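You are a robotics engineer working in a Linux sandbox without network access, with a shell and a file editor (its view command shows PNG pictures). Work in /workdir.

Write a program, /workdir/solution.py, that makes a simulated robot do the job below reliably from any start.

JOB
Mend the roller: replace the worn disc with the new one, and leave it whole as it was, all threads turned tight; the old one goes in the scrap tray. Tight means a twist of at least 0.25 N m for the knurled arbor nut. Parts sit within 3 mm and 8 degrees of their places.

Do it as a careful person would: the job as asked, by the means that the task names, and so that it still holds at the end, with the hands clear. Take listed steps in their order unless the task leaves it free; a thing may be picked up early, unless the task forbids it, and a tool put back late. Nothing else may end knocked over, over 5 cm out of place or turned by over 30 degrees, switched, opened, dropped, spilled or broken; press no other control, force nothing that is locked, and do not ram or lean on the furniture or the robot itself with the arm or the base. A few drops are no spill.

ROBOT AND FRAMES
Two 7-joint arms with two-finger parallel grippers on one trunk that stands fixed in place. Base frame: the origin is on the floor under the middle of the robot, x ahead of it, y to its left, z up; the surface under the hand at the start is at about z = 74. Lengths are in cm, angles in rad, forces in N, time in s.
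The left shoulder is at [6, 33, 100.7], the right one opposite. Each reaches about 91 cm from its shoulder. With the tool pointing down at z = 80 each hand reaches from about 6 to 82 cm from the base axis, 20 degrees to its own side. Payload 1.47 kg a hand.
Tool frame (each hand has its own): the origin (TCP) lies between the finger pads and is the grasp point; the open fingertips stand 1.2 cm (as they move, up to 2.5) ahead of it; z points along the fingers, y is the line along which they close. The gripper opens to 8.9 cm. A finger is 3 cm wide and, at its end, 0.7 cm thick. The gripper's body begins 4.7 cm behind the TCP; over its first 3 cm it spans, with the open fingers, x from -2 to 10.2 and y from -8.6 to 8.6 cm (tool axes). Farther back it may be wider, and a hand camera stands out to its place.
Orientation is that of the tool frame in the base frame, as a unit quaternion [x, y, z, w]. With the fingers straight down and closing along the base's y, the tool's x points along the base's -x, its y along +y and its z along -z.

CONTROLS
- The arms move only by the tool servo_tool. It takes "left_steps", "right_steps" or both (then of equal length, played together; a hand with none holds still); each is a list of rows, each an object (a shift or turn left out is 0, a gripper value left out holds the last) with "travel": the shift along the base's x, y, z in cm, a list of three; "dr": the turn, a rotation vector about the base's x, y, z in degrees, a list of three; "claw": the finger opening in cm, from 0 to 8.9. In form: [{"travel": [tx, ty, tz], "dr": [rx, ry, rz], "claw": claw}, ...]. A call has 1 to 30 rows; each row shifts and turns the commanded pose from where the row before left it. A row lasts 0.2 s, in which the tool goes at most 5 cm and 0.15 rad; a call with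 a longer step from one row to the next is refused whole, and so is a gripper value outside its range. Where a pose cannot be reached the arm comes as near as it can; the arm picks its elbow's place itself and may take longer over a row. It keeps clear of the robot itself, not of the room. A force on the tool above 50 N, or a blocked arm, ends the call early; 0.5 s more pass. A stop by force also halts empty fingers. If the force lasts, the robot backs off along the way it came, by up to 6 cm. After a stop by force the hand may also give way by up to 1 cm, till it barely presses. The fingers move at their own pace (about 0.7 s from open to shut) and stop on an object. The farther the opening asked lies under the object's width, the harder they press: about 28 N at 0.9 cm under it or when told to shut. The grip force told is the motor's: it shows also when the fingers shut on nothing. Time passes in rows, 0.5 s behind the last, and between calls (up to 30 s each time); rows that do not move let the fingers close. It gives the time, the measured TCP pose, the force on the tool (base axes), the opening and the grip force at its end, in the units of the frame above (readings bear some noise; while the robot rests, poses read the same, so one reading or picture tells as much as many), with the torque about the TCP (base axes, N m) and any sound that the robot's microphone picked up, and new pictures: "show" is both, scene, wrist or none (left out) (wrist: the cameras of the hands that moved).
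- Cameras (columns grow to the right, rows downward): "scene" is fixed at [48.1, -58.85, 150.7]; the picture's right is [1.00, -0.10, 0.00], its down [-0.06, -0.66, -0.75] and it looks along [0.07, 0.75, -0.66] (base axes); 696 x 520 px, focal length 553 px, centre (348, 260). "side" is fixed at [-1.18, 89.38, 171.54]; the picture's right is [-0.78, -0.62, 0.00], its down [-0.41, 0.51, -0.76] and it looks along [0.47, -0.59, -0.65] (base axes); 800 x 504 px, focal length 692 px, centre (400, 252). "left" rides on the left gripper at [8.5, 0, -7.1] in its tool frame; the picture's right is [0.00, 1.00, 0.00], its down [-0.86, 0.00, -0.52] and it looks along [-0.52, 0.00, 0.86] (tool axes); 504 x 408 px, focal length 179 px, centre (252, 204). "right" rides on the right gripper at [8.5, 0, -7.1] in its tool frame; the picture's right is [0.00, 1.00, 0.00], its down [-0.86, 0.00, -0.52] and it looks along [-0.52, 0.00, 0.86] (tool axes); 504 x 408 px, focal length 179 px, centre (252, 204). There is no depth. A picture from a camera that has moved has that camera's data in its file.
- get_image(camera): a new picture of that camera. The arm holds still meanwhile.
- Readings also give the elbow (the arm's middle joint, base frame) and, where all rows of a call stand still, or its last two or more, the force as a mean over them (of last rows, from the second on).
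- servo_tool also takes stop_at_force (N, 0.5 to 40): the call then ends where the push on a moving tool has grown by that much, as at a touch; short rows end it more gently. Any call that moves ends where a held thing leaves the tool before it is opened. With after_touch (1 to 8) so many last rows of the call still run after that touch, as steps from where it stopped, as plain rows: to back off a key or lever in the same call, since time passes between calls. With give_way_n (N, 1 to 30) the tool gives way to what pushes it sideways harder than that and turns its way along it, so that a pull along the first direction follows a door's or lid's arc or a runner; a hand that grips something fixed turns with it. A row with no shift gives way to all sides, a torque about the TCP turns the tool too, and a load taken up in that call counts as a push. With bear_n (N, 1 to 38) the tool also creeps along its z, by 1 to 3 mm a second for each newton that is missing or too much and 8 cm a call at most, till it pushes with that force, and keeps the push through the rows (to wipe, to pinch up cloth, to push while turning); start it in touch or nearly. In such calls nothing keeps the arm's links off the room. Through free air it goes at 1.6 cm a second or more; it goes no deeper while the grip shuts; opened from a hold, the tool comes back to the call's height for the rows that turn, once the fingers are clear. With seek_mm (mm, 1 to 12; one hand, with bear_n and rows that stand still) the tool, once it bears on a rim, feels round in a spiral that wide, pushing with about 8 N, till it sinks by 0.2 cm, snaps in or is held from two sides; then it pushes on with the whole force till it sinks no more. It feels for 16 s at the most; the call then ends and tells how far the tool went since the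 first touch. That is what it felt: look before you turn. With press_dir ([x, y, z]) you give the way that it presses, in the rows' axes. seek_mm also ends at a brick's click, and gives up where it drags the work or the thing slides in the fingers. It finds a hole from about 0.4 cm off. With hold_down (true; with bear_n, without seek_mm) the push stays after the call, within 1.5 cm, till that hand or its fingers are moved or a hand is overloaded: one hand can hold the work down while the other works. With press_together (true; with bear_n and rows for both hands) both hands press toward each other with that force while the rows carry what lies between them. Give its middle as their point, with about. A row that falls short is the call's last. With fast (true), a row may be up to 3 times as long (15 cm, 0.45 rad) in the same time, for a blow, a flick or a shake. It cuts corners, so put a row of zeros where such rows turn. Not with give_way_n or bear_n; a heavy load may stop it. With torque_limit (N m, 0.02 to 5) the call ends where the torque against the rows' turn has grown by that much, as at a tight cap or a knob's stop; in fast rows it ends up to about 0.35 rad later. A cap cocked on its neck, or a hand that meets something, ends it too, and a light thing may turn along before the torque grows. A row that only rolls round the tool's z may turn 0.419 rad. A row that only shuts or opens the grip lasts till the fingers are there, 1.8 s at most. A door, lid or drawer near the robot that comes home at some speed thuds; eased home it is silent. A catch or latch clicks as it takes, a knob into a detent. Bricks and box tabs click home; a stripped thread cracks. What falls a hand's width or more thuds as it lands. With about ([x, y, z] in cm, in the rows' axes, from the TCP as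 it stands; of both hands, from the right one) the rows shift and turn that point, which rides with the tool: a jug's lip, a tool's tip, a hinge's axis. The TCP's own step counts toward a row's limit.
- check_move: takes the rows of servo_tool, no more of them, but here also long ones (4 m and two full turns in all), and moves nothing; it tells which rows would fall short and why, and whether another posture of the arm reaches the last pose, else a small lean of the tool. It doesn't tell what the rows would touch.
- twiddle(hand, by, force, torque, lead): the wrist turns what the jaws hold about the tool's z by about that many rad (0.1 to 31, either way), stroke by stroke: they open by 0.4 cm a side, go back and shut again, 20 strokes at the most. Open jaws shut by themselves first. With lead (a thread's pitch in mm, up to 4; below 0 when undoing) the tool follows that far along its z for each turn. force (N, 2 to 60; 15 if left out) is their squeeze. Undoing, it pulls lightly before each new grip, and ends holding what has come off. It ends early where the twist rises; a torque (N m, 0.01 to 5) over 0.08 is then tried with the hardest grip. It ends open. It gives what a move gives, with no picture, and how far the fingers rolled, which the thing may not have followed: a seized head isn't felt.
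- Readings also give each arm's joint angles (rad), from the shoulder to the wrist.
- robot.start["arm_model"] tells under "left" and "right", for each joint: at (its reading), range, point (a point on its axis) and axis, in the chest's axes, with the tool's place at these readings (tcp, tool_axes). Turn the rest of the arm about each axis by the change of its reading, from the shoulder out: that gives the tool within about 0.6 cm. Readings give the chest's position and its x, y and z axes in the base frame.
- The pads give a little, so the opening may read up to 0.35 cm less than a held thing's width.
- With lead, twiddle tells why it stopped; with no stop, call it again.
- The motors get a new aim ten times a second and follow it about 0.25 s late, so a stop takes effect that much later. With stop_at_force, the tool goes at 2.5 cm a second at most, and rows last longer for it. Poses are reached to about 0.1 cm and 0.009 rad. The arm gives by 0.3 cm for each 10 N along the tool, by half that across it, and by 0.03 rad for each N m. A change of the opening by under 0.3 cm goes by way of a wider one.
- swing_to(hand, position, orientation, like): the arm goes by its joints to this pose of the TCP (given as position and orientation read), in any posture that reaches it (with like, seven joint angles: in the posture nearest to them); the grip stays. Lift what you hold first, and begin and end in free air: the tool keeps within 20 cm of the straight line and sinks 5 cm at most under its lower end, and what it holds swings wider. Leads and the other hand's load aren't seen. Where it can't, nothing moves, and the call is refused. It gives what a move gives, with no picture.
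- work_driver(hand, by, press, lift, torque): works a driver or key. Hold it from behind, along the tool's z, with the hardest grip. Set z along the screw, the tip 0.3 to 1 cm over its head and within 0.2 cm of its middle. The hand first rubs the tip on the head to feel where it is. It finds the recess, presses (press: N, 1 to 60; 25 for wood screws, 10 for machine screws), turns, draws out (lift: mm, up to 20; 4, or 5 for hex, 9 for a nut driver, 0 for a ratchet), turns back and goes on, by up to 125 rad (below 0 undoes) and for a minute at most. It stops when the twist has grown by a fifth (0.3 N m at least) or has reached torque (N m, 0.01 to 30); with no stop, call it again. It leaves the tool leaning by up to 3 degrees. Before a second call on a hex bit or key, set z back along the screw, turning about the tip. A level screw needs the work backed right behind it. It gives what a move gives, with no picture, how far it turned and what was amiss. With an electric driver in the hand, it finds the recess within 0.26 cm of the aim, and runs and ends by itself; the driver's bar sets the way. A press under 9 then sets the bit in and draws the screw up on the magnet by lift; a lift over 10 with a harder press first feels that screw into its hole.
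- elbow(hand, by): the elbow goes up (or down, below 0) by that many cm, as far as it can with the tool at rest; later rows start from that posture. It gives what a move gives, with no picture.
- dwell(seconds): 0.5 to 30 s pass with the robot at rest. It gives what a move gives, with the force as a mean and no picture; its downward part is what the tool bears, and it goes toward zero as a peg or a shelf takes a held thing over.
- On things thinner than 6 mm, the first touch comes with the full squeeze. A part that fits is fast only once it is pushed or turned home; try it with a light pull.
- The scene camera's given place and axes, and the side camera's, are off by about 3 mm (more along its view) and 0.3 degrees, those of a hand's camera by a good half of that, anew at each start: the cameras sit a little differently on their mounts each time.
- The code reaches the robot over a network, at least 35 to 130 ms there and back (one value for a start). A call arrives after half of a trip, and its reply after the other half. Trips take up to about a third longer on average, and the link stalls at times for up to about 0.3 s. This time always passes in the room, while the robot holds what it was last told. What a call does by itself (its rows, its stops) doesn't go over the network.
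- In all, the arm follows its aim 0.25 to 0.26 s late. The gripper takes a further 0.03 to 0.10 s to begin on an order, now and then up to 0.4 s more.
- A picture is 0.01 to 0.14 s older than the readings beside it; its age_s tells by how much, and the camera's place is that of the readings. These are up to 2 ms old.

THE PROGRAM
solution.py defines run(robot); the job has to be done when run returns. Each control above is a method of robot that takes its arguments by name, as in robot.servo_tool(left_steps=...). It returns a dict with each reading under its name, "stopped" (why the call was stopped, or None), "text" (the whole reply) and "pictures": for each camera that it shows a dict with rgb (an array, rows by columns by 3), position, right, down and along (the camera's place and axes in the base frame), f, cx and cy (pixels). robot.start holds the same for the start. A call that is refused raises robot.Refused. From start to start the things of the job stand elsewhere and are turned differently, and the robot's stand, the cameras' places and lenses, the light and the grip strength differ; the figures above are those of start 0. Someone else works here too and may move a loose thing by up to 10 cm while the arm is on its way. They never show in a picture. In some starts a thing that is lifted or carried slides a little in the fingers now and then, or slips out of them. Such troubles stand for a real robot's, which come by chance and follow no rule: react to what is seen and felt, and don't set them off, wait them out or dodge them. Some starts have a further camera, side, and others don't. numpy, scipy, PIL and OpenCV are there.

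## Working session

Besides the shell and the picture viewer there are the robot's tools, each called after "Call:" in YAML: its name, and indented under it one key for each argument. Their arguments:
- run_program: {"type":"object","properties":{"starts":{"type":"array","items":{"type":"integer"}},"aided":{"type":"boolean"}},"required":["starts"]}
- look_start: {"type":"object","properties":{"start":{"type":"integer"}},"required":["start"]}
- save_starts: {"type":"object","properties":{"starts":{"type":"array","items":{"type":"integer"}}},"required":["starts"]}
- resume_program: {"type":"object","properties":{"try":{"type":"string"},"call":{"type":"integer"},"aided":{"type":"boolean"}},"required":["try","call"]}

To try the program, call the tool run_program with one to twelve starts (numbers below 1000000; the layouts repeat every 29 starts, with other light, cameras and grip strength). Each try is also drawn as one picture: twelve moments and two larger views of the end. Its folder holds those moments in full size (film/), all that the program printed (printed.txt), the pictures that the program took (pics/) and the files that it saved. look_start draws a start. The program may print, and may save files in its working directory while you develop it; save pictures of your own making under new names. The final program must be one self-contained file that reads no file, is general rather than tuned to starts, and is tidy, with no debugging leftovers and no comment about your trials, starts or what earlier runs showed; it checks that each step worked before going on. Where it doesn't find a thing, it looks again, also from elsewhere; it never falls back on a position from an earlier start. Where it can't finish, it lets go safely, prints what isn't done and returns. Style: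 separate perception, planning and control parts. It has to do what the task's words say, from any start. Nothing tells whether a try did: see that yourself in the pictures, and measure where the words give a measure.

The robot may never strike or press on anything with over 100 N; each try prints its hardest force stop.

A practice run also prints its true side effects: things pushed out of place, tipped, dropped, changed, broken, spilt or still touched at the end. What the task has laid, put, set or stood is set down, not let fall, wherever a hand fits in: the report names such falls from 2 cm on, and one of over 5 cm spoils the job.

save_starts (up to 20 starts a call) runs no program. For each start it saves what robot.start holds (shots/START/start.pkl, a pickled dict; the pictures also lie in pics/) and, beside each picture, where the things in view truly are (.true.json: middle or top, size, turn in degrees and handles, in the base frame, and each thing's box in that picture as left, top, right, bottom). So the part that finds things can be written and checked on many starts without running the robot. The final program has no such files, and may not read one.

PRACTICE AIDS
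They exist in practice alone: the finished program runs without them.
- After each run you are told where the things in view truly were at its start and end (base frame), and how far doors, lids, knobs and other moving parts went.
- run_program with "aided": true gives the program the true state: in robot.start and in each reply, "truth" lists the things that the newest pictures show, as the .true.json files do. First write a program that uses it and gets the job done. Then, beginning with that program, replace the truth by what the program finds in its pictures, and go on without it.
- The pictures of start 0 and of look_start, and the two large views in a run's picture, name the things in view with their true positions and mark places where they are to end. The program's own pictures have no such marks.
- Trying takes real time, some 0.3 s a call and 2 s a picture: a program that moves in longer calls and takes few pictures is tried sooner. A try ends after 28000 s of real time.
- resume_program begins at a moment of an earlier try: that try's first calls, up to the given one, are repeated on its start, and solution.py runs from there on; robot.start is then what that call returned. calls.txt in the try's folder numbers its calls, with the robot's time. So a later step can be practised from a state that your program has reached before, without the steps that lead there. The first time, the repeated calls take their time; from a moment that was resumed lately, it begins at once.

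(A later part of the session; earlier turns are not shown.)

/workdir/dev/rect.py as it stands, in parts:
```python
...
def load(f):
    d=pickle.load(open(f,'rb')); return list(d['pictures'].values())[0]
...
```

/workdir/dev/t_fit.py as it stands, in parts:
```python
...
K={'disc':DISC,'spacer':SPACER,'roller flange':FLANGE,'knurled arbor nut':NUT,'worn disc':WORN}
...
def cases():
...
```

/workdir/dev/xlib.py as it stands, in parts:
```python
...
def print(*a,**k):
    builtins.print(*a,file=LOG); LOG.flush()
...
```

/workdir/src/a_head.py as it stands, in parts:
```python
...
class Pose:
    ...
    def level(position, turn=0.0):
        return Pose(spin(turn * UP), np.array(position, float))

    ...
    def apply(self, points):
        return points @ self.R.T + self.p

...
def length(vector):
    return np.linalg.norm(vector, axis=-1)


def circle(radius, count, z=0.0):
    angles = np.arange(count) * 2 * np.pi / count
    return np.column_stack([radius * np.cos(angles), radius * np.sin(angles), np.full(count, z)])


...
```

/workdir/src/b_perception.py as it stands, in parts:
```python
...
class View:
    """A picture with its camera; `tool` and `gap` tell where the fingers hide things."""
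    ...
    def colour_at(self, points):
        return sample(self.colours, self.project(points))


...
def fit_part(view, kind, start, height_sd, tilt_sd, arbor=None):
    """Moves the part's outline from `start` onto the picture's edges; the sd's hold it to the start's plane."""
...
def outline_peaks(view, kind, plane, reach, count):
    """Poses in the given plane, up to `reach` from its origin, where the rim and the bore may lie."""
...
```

View /tmp/f0.png

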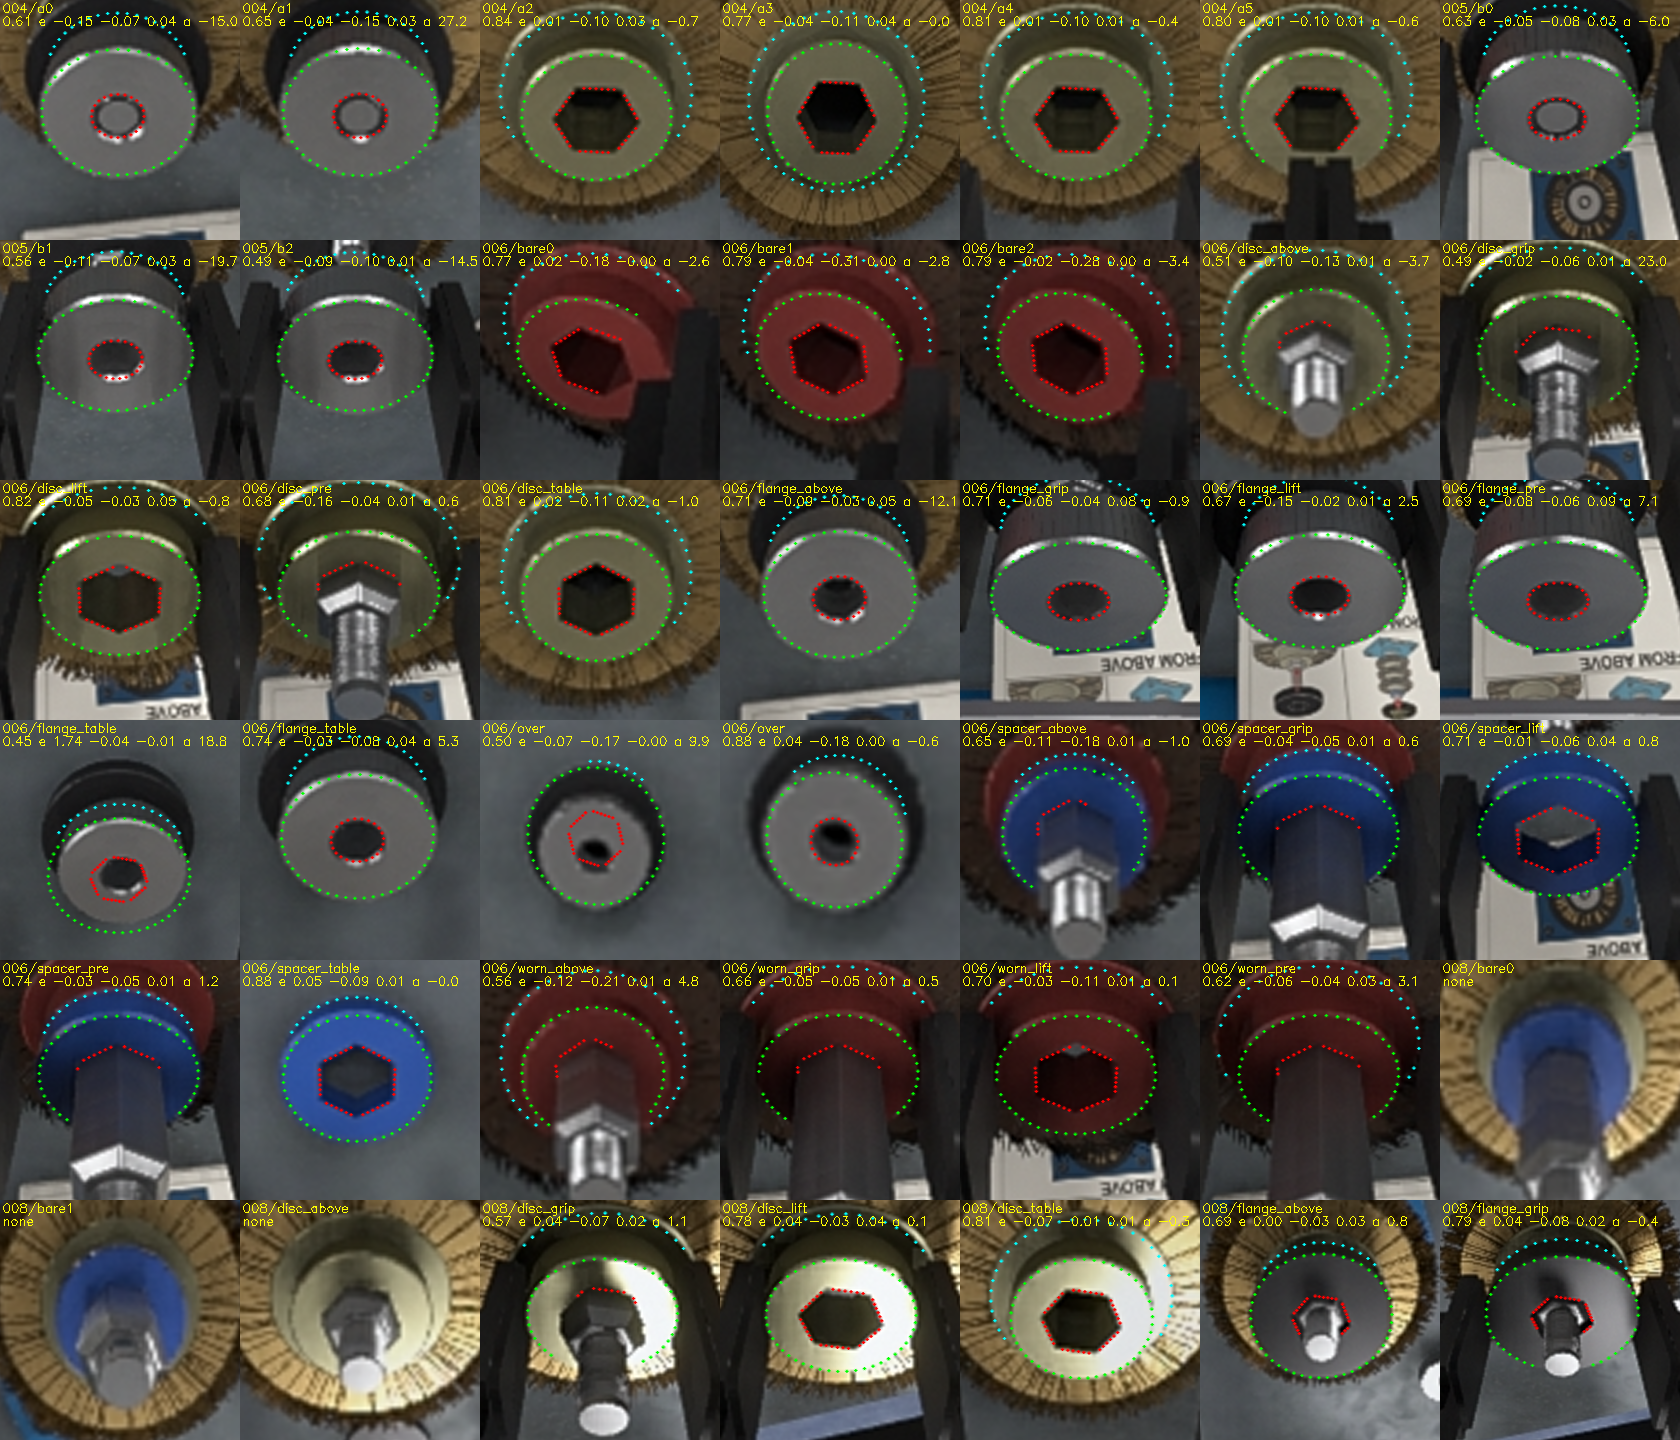

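View /tmp/f1.png

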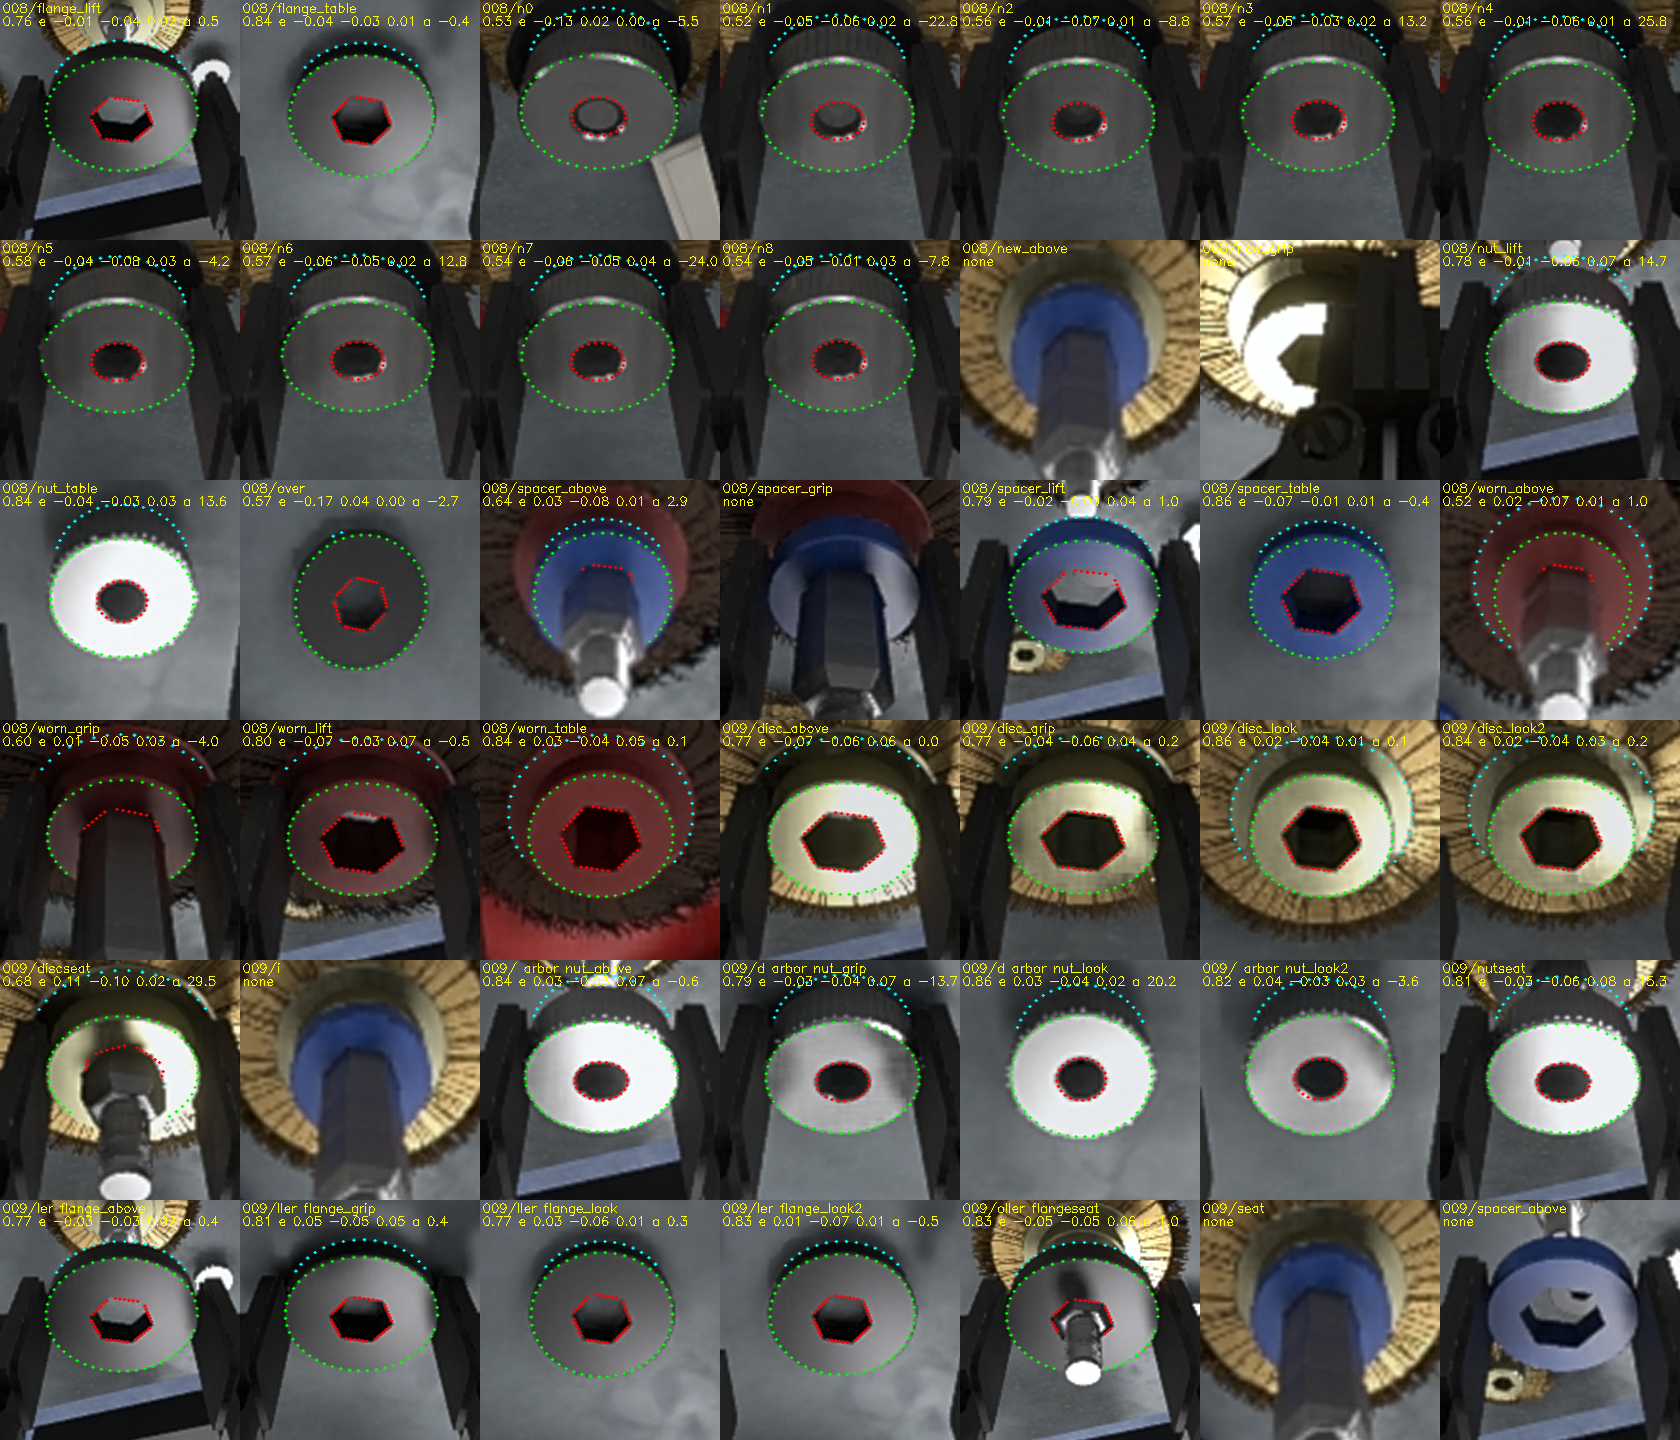

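```bash
cd /workdir; cat > dev/t_fit2.py <<'EOF'
import sys; sys.path.insert(0,'dev')
exec(open('dev/t_fit.py').read().split("if __name__")[0])
mount=np.array([-0.1256,0.1176,-0.1845,-0.0065,-0.0054,0.0007])
out={}
for f,d,tool,t,p,on in cases():
    kind=K[t['name']]
    if on and p[2]<94.5 and '/i' not in f: continue
    v=View(d['pictures']['left'],mount,bal,tool,d['gap'])
    if length(p-v.origin)>18: continue
    st=outline_peaks(v,kind,Pose.level(p),1.2,4)
    if not st: continue
    s=max([fit_part(v,kind,q,0.4,0.1) for q in st],key=lambda s:s.support)
    e=(s.pose.p-p); loc=tool.R.T@e; n=tool.R.T@s.pose.R[:,2]
    face=v.colour_at(s.pose.apply(circle(kind.radius-.45,36)))
    out.setdefault(kind.name,[]).append('%-28s d%.0f sup %.2f  e_tool %5.2f %5.2f %5.2f  tilt %d -> %5.1f %5.1f  col %s'%(f[5:8]+f.split('/')[-1][-24:-4],length(p-v.origin),s.support,*loc,t['tilt'],*np.degrees(n[:2]),np.round(np.percentile(face,[20,50,80],axis=0).T,2).tolist()))
for k,v in out.items(): print(k); print('\n'.join(v))
EOF
python3 dev/t_fit2.py
python3 - <<'EOF'
import pickle,numpy as np
np.set_printoptions(suppress=True,precision=3,linewidth=200)
for s in (0,1,5,23,40,55):
    d=pickle.load(open(f'/workdir/shots/{s}/start.pkl','rb'))
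    print(s,d['chest position'],d['left_position'],d['right_position'],d['left_orientation'],d['left_joint angles'],d['right_joint angles'],[ (c,p['f'],p['rgb'].shape) for c,p in d['pictures'].items()], np.array(d['pictures']['left']['position'])-d['left_position'],d['pictures']['left']['along'])
print(list(d)); 
for h in ('left','right'):
    m=d['arm_model'][h]; print({k:np.array(v).tolist() for k,v in m.items()})
EOF
```

```text
disc
004a2                        d16 sup 0.86  e_tool  0.13 -0.11 -0.21  tilt 0 ->   0.5   0.1  col [[0.99, 1.0, 1.01], [0.09, 0.09, 0.1], [-0.3, -0.29, -0.29]]
004a3                        d14 sup 0.79  e_tool  0.07 -0.10 -0.24  tilt 0 ->  -1.6   1.9  col [[0.79, 0.88, 0.97], [0.08, 0.08, 0.08], [-0.28, -0.27, -0.27]]
004a4                        d16 sup 0.81  e_tool  0.06 -0.10 -0.13  tilt 0 ->  -1.5   0.1  col [[0.93, 0.95, 0.99], [0.09, 0.09, 0.1], [-0.3, -0.29, -0.28]]
004a5                        d16 sup 0.83  e_tool  0.14 -0.10 -0.20  tilt 0 ->   3.3  -0.9  col [[0.91, 0.98, 1.02], [0.09, 0.09, 0.1], [-0.31, -0.3, -0.28]]
006disc_lift                 d12 sup 0.82  e_tool  0.07 -0.03 -0.06  tilt 0 ->   0.0   0.1  col [[0.81, 0.85, 0.97], [0.08, 0.08, 0.09], [-0.28, -0.28, -0.27]]
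006disc_table                d16 sup 0.81  e_tool  0.08 -0.11 -0.17  tilt 0 ->  -1.1   0.6  col [[0.96, 0.99, 1.0], [0.09, 0.09, 0.09], [-0.3, -0.29, -0.29]]
008disc_lift                 d12 sup 0.79  e_tool  0.06  0.02 -0.04  tilt 0 ->  -0.1   0.2  col [[1.33, 2.3, 2.52], [0.04, 0.06, 0.08], [-0.26, -0.19, -0.03]]
008disc_table                d16 sup 0.81  e_tool -0.09  0.03  0.03  tilt 0 ->   0.5  -0.3  col [[1.54, 1.99, 2.32], [0.04, 0.07, 0.08], [-0.25, -0.23, -0.02]]
008new_grip                  d15 sup 0.15  e_tool  0.85 -0.38 -0.06  tilt 0 ->   1.1  -8.3  col [[0.35, 0.59, 2.54], [0.05, 0.08, 0.11], [-0.36, -0.17, -0.04]]
009disc_above                d12 sup 0.78  e_tool -0.02  0.09 -0.09  tilt 0 ->  -0.1   0.1  col [[1.64, 2.28, 2.31], [0.04, 0.04, 0.07], [-0.24, -0.07, -0.02]]
009disc_grip                 d12 sup 0.77  e_tool -0.03  0.07 -0.02  tilt 0 ->   0.3  -0.0  col [[1.19, 1.39, 1.8], [0.07, 0.08, 0.08], [-0.27, -0.26, -0.24]]
009disc_look                 d16 sup 0.86  e_tool -0.00  0.03  0.03  tilt 0 ->   0.5  -0.5  col [[1.32, 1.61, 2.27], [0.05, 0.07, 0.08], [-0.27, -0.25, -0.15]]
009disc_look2                d14 sup 0.84  e_tool  0.00  0.03  0.01  tilt 0 ->   0.5   0.0  col [[1.29, 1.56, 2.31], [0.04, 0.07, 0.08], [-0.26, -0.25, -0.1]]
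010disc_grip                 d12 sup 0.78  e_tool -0.01  0.05 -0.06  tilt 0 ->  -0.3  -0.1  col [[1.09, 1.25, 1.67], [0.07, 0.08, 0.08], [-0.27, -0.26, -0.24]]
010disc_look                 d16 sup 0.85  e_tool -0.00  0.03  0.10  tilt 0 ->   0.7  -0.8  col [[1.3, 1.63, 2.26], [0.06, 0.07, 0.08], [-0.27, -0.25, -0.2]]
010disc_look2                d14 sup 0.85  e_tool  0.00  0.04  0.06  tilt 0 ->   0.6  -0.6  col [[1.42, 1.67, 2.5], [0.04, 0.07, 0.08], [-0.27, -0.25, -0.13]]
010i0.1_0_0                  d12 sup 0.73  e_tool  0.13  0.06 -0.01  tilt 4 ->   4.4  -0.7  col [[1.5, 2.28, 2.57], [0.04, 0.06, 0.08], [-0.25, -0.19, -0.03]]
010i0.2_0_0                  d12 sup 0.73  e_tool  0.19  0.09 -0.01  tilt 7 ->   6.7  -0.4  col [[1.19, 1.66, 2.38], [0.04, 0.07, 0.08], [-0.26, -0.24, -0.09]]
010i0_0.1_0                  d12 sup 0.72  e_tool  0.10  0.03 -0.05  tilt 4 ->   4.9  -1.0  col [[1.45, 2.24, 2.53], [0.04, 0.06, 0.08], [-0.26, -0.19, -0.03]]
010i0_0.2_0                  d12 sup 0.73  e_tool  0.11  0.04 -0.00  tilt 6 ->   6.0  -0.5  col [[1.23, 1.73, 2.39], [0.04, 0.07, 0.08], [-0.26, -0.24, -0.04]]
010i0_0_0                    d13 sup 0.64  e_tool  0.02  0.03  0.00  tilt 1 ->   0.8   0.2  col [[1.67, 2.14, 2.52], [0.04, 0.06, 0.07], [-0.24, -0.11, -0.03]]
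010i0_0_10                   d13 sup 0.72  e_tool  0.07  0.05 -0.02  tilt 1 ->   0.5  -0.1  col [[2.48, 2.49, 2.49], [0.04, 0.04, 0.04], [-0.04, -0.02, -0.02]]
010i0_0_3                    d12 sup 0.73  e_tool  0.12  0.05 -0.07  tilt 3 ->   4.0  -0.3  col [[1.95, 2.56, 2.6], [0.05, 0.05, 0.07], [-0.24, -0.09, -0.03]]
010i0_0_6                    d13 sup 0.74  e_tool  0.04  0.01 -0.11  tilt 1 ->   0.5   0.2  col [[2.48, 2.6, 2.6], [0.05, 0.05, 0.05], [-0.18, -0.03, -0.03]]
nut
005b1                        d12 sup 0.61  e_tool -0.05 -0.12  0.15  tilt 1 ->   3.7   0.3  col [[0.84, 0.89, 0.97], [0.06, 0.06, 0.06], [-0.04, -0.04, -0.04]]
005b2                        d12 sup 0.50  e_tool  0.09 -0.12 -0.15  tilt 1 ->   0.8   0.3  col [[0.79, 0.85, 0.92], [0.06, 0.06, 0.07], [-0.04, -0.04, -0.04]]
006flange_lift               d11 sup 0.72  e_tool -0.10 -0.02  0.22  tilt 0 ->   3.0   0.5  col [[0.94, 1.0, 1.04], [0.04, 0.05, 0.06], [-0.03, -0.02, -0.01]]
006flange_table              d15 sup 0.73  e_tool  0.19 -0.08 -0.27  tilt 0 ->  -0.3  -0.3  col [[0.95, 1.01, 1.02], [0.06, 0.07, 0.07], [-0.05, -0.05, -0.04]]
008nut_lift                  d12 sup 0.77  e_tool  0.04  0.06 -0.09  tilt 0 ->   0.9  -0.5  col [[1.23, 2.08, 2.32], [0.04, 0.05, 0.05], [-0.02, -0.02, -0.02]]
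008nut_table                 d15 sup 0.84  e_tool -0.02  0.05 -0.04  tilt 0 ->   0.8  -0.2  col [[2.29, 2.51, 2.51], [0.04, 0.04, 0.05], [-0.02, -0.02, -0.02]]
009rled arbor nut_above      d12 sup 0.84  e_tool  0.05  0.02 -0.08  tilt 1 ->   0.5   0.3  col [[1.86, 2.51, 2.52], [0.04, 0.04, 0.05], [-0.02, -0.02, -0.02]]
009urled arbor nut_grip      d12 sup 0.79  e_tool  0.04  0.06 -0.10  tilt 0 ->   0.2   0.3  col [[1.14, 1.61, 1.77], [0.05, 0.05, 0.05], [-0.03, -0.02, -0.02]]
009urled arbor nut_look      d17 sup 0.86  e_tool  0.06  0.03 -0.07  tilt 0 ->   0.6  -0.1  col [[2.06, 2.37, 2.4], [0.04, 0.04, 0.05], [-0.02, -0.02, -0.02]]
009rled arbor nut_look2      d14 sup 0.82  e_tool  0.05 -0.00 -0.01  tilt 0 ->   0.8  -0.1  col [[1.59, 1.68, 1.86], [0.05, 0.05, 0.05], [-0.02, -0.02, -0.02]]
010rled arbor nut_above      d12 sup 0.83  e_tool  0.12  0.03 -0.09  tilt 0 ->   0.6   0.2  col [[1.92, 2.6, 2.6], [0.05, 0.05, 0.05], [-0.03, -0.03, -0.02]]
010urled arbor nut_grip      d12 sup 0.80  e_tool  0.13  0.05 -0.08  tilt 0 ->   0.4  -0.0  col [[1.11, 1.63, 1.79], [0.05, 0.05, 0.05], [-0.03, -0.02, -0.02]]
010urled arbor nut_look      d17 sup 0.86  e_tool  0.02  0.03 -0.07  tilt 0 ->   1.2  -0.3  col [[2.05, 2.36, 2.39], [0.04, 0.04, 0.05], [-0.02, -0.02, -0.02]]
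010rled arbor nut_look2      d14 sup 0.84  e_tool  0.03  0.03 -0.02  tilt 0 ->   0.9  -0.2  col [[1.59, 1.67, 1.86], [0.05, 0.05, 0.05], [-0.03, -0.02, -0.02]]
worn disc
006bare0                     d18 sup 0.85  e_tool  0.37 -0.06 -0.53  tilt 8 ->  -0.5 -11.1  col [[0.61, 0.64, 0.72], [0.77, 0.79, 0.83], [-0.09, -0.08, -0.07]]
006worn_lift                 d12 sup 0.70  e_tool -0.03 -0.11  0.06  tilt 0 ->   0.7   0.2  col [[0.34, 0.44, 0.5], [0.75, 0.8, 0.83], [-0.09, -0.08, -0.06]]
008worn_lift                 d12 sup 0.81  e_tool -0.06  0.05 -0.06  tilt 0 ->   1.0   0.2  col [[0.58, 0.76, 0.86], [0.36, 0.42, 0.46], [-0.05, -0.04, -0.04]]
008worn_table                d16 sup 0.86  e_tool  0.12  0.02 -0.14  tilt 0 ->   1.1   0.7  col [[0.68, 0.72, 0.75], [0.71, 0.73, 0.74], [-0.07, -0.07, -0.06]]
flange
006flange_table              d16 sup 0.48  e_tool  0.08 -0.09 -0.09  tilt 0 ->  -9.2   2.1  col [[0.32, 0.33, 0.96], [0.05, 0.06, 0.07], [-0.04, -0.02, -0.0]]
008flange_lift               d12 sup 0.77  e_tool -0.07  0.05  0.07  tilt 0 ->   1.1   0.2  col [[0.47, 0.85, 1.31], [0.05, 0.06, 0.06], [-0.02, -0.01, -0.01]]
008flange_table              d15 sup 0.84  e_tool -0.08  0.05  0.06  tilt 0 ->   1.3   1.5  col [[0.77, 1.0, 1.42], [0.05, 0.06, 0.06], [-0.01, -0.01, -0.01]]
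009roller flange_above       d12 sup 0.77  e_tool -0.07  0.04  0.05  tilt 0 ->   1.0   0.4  col [[0.66, 1.1, 1.43], [0.05, 0.06, 0.06], [-0.02, -0.01, -0.01]]
009roller flange_grip        d12 sup 0.81  e_tool  0.03  0.03 -0.01  tilt 0 ->   0.8   0.3  col [[0.79, 1.12, 1.5], [0.05, 0.05, 0.06], [-0.01, -0.01, -0.01]]
009roller flange_look        d17 sup 0.77  e_tool -0.00  0.06  0.07  tilt 0 ->   1.2   2.8  col [[0.75, 0.9, 1.22], [0.05, 0.06, 0.06], [-0.01, -0.01, -0.01]]
009roller flange_look2       d15 sup 0.84  e_tool -0.02  0.07  0.06  tilt 0 ->   1.1   1.7  col [[0.8, 1.05, 1.49], [0.05, 0.06, 0.06], [-0.01, -0.01, -0.01]]
010roller flange_above       d12 sup 0.73  e_tool -0.02 -0.00  0.03  tilt 0 ->   0.9   0.4  col [[0.72, 1.15, 1.49], [0.06, 0.06, 0.06], [-0.02, -0.01, -0.01]]
010roller flange_grip        d12 sup 0.80  e_tool  0.03  0.08 -0.00  tilt 0 ->   0.5   0.5  col [[0.75, 1.06, 1.41], [0.05, 0.06, 0.06], [-0.01, -0.01, -0.01]]
010roller flange_look        d18 sup 0.78  e_tool -0.00  0.05  0.10  tilt 0 ->   1.8   3.1  col [[0.78, 0.94, 1.29], [0.05, 0.06, 0.06], [-0.01, -0.01, -0.01]]
010roller flange_look2       d15 sup 0.84  e_tool  0.01  0.05  0.04  tilt 0 ->   1.1   1.8  col [[0.82, 1.08, 1.5], [0.05, 0.06, 0.06], [-0.01, -0.01, -0.01]]
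spacer
006spacer_lift               d12 sup 0.71  e_tool -0.02 -0.05 -0.00  tilt 0 ->   0.3   0.1  col [[0.42, 0.56, 0.62], [-0.4, -0.33, -0.23], [0.45, 0.55, 0.56]]
006spacer_table              d16 sup 0.89  e_tool -0.06 -0.08  0.01  tilt 0 ->   0.7   0.2  col [[0.99, 1.02, 1.03], [-0.43, -0.41, -0.4], [0.57, 0.58, 0.59]]
008spacer_lift               d12 sup 0.79  e_tool -0.02  0.10  0.01  tilt 0 ->   1.0   0.6  col [[0.78, 1.21, 1.44], [-0.05, -0.03, 0.01], [0.12, 0.21, 0.27]]
008spacer_table              d15 sup 0.87  e_tool -0.11  0.03  0.06  tilt 0 ->   1.9   0.8  col [[0.84, 0.9, 1.14], [-0.25, -0.21, -0.13], [0.38, 0.46, 0.49]]
009spacer_above              d12 sup 0.78  e_tool -0.00  0.06  0.05  tilt 0 ->   1.0   0.4  col [[1.01, 1.34, 1.53], [-0.04, -0.02, 0.02], [0.11, 0.2, 0.24]]
009spacer_grip               d12 sup 0.79  e_tool -0.07  0.02  0.03  tilt 0 ->   1.0   0.2  col [[0.73, 1.0, 1.18], [-0.07, -0.04, -0.0], [0.18, 0.24, 0.29]]
009spacer_look               d17 sup 0.88  e_tool -0.12  0.01  0.07  tilt 0 ->   1.8   1.8  col [[0.97, 1.08, 1.23], [-0.23, -0.19, -0.12], [0.36, 0.44, 0.48]]
009spacer_look2              d15 sup 0.86  e_tool -0.13  0.02  0.09  tilt 0 ->   1.8   1.0  col [[0.84, 1.0, 1.23], [-0.17, -0.13, -0.07], [0.29, 0.39, 0.44]]
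010spacer_above              d12 sup 0.82  e_tool -0.06  0.07 -0.04  tilt 0 ->   0.3   0.4  col [[1.05, 1.46, 1.64], [-0.04, -0.02, 0.02], [0.1, 0.19, 0.24]]
010spacer_grip               d12 sup 0.79  e_tool -0.03  0.06 -0.02  tilt 0 ->   0.2   0.1  col [[0.73, 1.0, 1.17], [-0.05, -0.03, -0.01], [0.17, 0.22, 0.28]]
010spacer_look               d17 sup 0.88  e_tool -0.07  0.00  0.02  tilt 0 ->   0.8  -0.0  col [[0.97, 1.07, 1.23], [-0.23, -0.18, -0.12], [0.36, 0.44, 0.49]]
010spacer_look2              d15 sup 0.86  e_tool -0.10  0.01  0.07  tilt 0 ->   1.0   0.2  col [[0.93, 1.12, 1.37], [-0.2, -0.13, -0.07], [0.29, 0.38, 0.45]]
0 [-0.02, -0.02, 100.72] [39.3, 29.6, 111.4] [37.13, -12.41, 112.89] [0.0, 1.0, 0.0, 0.0] [0.833, -0.565, -0.508, 2.056, -0.264, 1.592, -2.754] [0.979, -0.353, -0.309, 1.909, -0.105, 1.569, -2.454] [('scene', 552.6, (520, 696, 3)), ('right', 179.1, (408, 504, 3)), ('left', 179.1, (408, 504, 3)), ('side', 692.4, (504, 800, 3))] [-8.52 -0.07  7.06] [ 0.517  0.001 -0.856]
1 [0.0, 0.02, 100.69] [43.94, 42.13, 111.08] [38.85, -4.57, 118.48] [0.0, 1.0, 0.0, 0.0] [-0.937, -0.353, 0.562, 1.92, 0.185, 1.525, 2.73] [0.63, -0.072, 0.079, 1.489, 0.003, 1.723, -2.433] [('scene', 714.3, (520, 696, 3)), ('right', 179.1, (408, 504, 3)), ('left', 179.1, (408, 504, 3)), ('side', 692.4, (504, 800, 3))] [-8.52 -0.05  7.08] [ 0.517 -0.    -0.856]
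5 [0.0, 0.01, 100.69] [34.63, 18.29, 111.04] [37.47, -11.42, 116.24] [0.0, 1.0, 0.0, 0.0] [1.182, -0.607, -0.48, 2.098, -0.267, 1.595, -2.37] [0.908, -0.286, -0.243, 1.763, -0.068, 1.656, -2.473] [('scene', 615.5, (520, 696, 3)), ('right', 179.1, (408, 504, 3)), ('left', 179.1, (408, 504, 3)), ('side', 692.4, (504, 800, 3))] [-8.47  0.01  7.08] [ 0.516 -0.001 -0.857]
23 [0.0, -0.01, 100.71] [35.12, 17.32, 120.74] [37.53, -11.17, 121.04] [0.0, 1.0, 0.0, 0.0] [0.908, -0.403, -0.281, 1.712, -0.112, 1.817, -2.52] [0.815, -0.211, -0.169, 1.55, -0.037, 1.799, -2.501] [('scene', 645.1, (520, 696, 3)), ('right', 179.1, (408, 504, 3)), ('left', 179.1, (408, 504, 3)), ('side', 692.4, (504, 800, 3))] [-8.49  0.06  7.08] [ 0.516 -0.001 -0.857]
40 [-0.01, 0.0, 100.72] [44.68, 36.55, 114.07] [37.69, -10.7, 117.21] [0.0, 1.0, 0.0, 0.0] [-1.34, -0.536, 0.881, 1.803, 0.408, 1.689, 2.658] [0.838, -0.251, -0.182, 1.705, -0.045, 1.682, -2.484] [('scene', 714.3, (520, 696, 3)), ('right', 179.1, (408, 504, 3)), ('left', 179.1, (408, 504, 3)), ('side', 692.4, (504, 800, 3))] [-8.43  0.04  7.05] [ 0.518  0.    -0.856]
55 [-0.01, 0.01, 100.7] [36.98, 27.81, 112.67] [45.72, -7.11, 114.08] [0.0, 1.0, 0.0, 0.0] [0.859, -0.616, -0.454, 2.061, -0.257, 1.644, -2.681] [0.461, 0.021, 0.119, 1.517, -0.002, 1.604, -2.562] [('scene', 714.3, (520, 696, 3)), ('right', 179.1, (408, 504, 3)), ('left', 179.1, (408, 504, 3)), ('side', 692.4, (504, 800, 3))] [-8.49 -0.03  7.09] [ 0.518 -0.001 -0.855]
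['stopped', 'text', 't', 'left_position', 'left_orientation', 'left_force', 'left_ft_torque', 'left_finger_gap', 'left_gripper_force', 'left_joint angles', 'left_elbow', 'right_position', 'right_orientation', 'right_force', 'right_ft_torque', 'right_finger_gap', 'right_gripper_force', 'right_joint angles', 'right_elbow', 'chest position', 'chest axes', 'pictures', 'arm_model']
{'at': [0.8587, -0.61558, -0.45344, 2.06088, -0.25621, 1.64462, -2.681], 'range': [[-3.05433, 3.05433], [-2.02458, 2.05949], [-3.05433, 3.05433], [-0.05236, 3.15905], [-3.05433, 3.05433], [-1.65806, 3.10669], [-3.05433, 3.05433]], 'point': [[6.0, 33.0, 0.0], [6.0, 33.0, 0.0], [-5.05, 45.81, 23.92], [-0.8, 44.39, 26.65], [30.18, 31.21, 36.64], [30.18, 31.21, 36.64], [36.99, 27.83, 26.94]], 'axis': [[0.0, 0.0, -1.0], [0.757, 0.6534, 0.0], [0.3773, -0.4371, -0.8165], [0.4467, 0.8582, -0.2529], [-0.8933, 0.4434, -0.0735], [0.4446, 0.8957, -0.0002], [0.0003, 0.0001, 1.0]], 'slides': [False, False, False, False, False, False, False], 'tcp': [36.98, 27.83, 11.96], 'tool_axes': [[-1.0, 0.0001, 0.0003], [0.0001, 1.0, -0.0001], [-0.0003, -0.0001, -1.0]]}
{'at': [0.46042, 0.02025, 0.11886, 1.51704, -0.00244, 1.60413, -2.56232], 'range': [[-3.05433, 3.05433], [-2.02458, 2.05949], [-3.05433, 3.05433], [-0.05236, 3.15905], [-3.05433, 3.05433], [-1.65806, 3.10669], [-3.05433, 3.05433]], 'point': [[6.0, -33.0, 0.0], [6.0, -33.0, 0.0], [6.53, -32.74, 29.29], [10.93, -29.86, 29.19], [39.37, -11.28, 38.08], [39.37, -11.28, 38.08], [45.73, -7.12, 28.38]], 'axis': [[0.0, 0.0, 1.0], [-0.4444, 0.8958, 0.0], [0.0182, 0.009, 0.9998], [-0.5475, 0.8368, 0.0024], [0.8364, 0.5471, 0.0335], [-0.5474, 0.8369, -0.0001], [0.0001, 0.0, -1.0]], 'slides': [False, False, False, False, False, False, False], 'tcp': [45.73, -7.12, 13.4],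 'tool_axes': [[-1.0, 0.0, -0.0001], [0.0, 1.0, 0.0], [0.0001, 0.0, -1.0]]}
```

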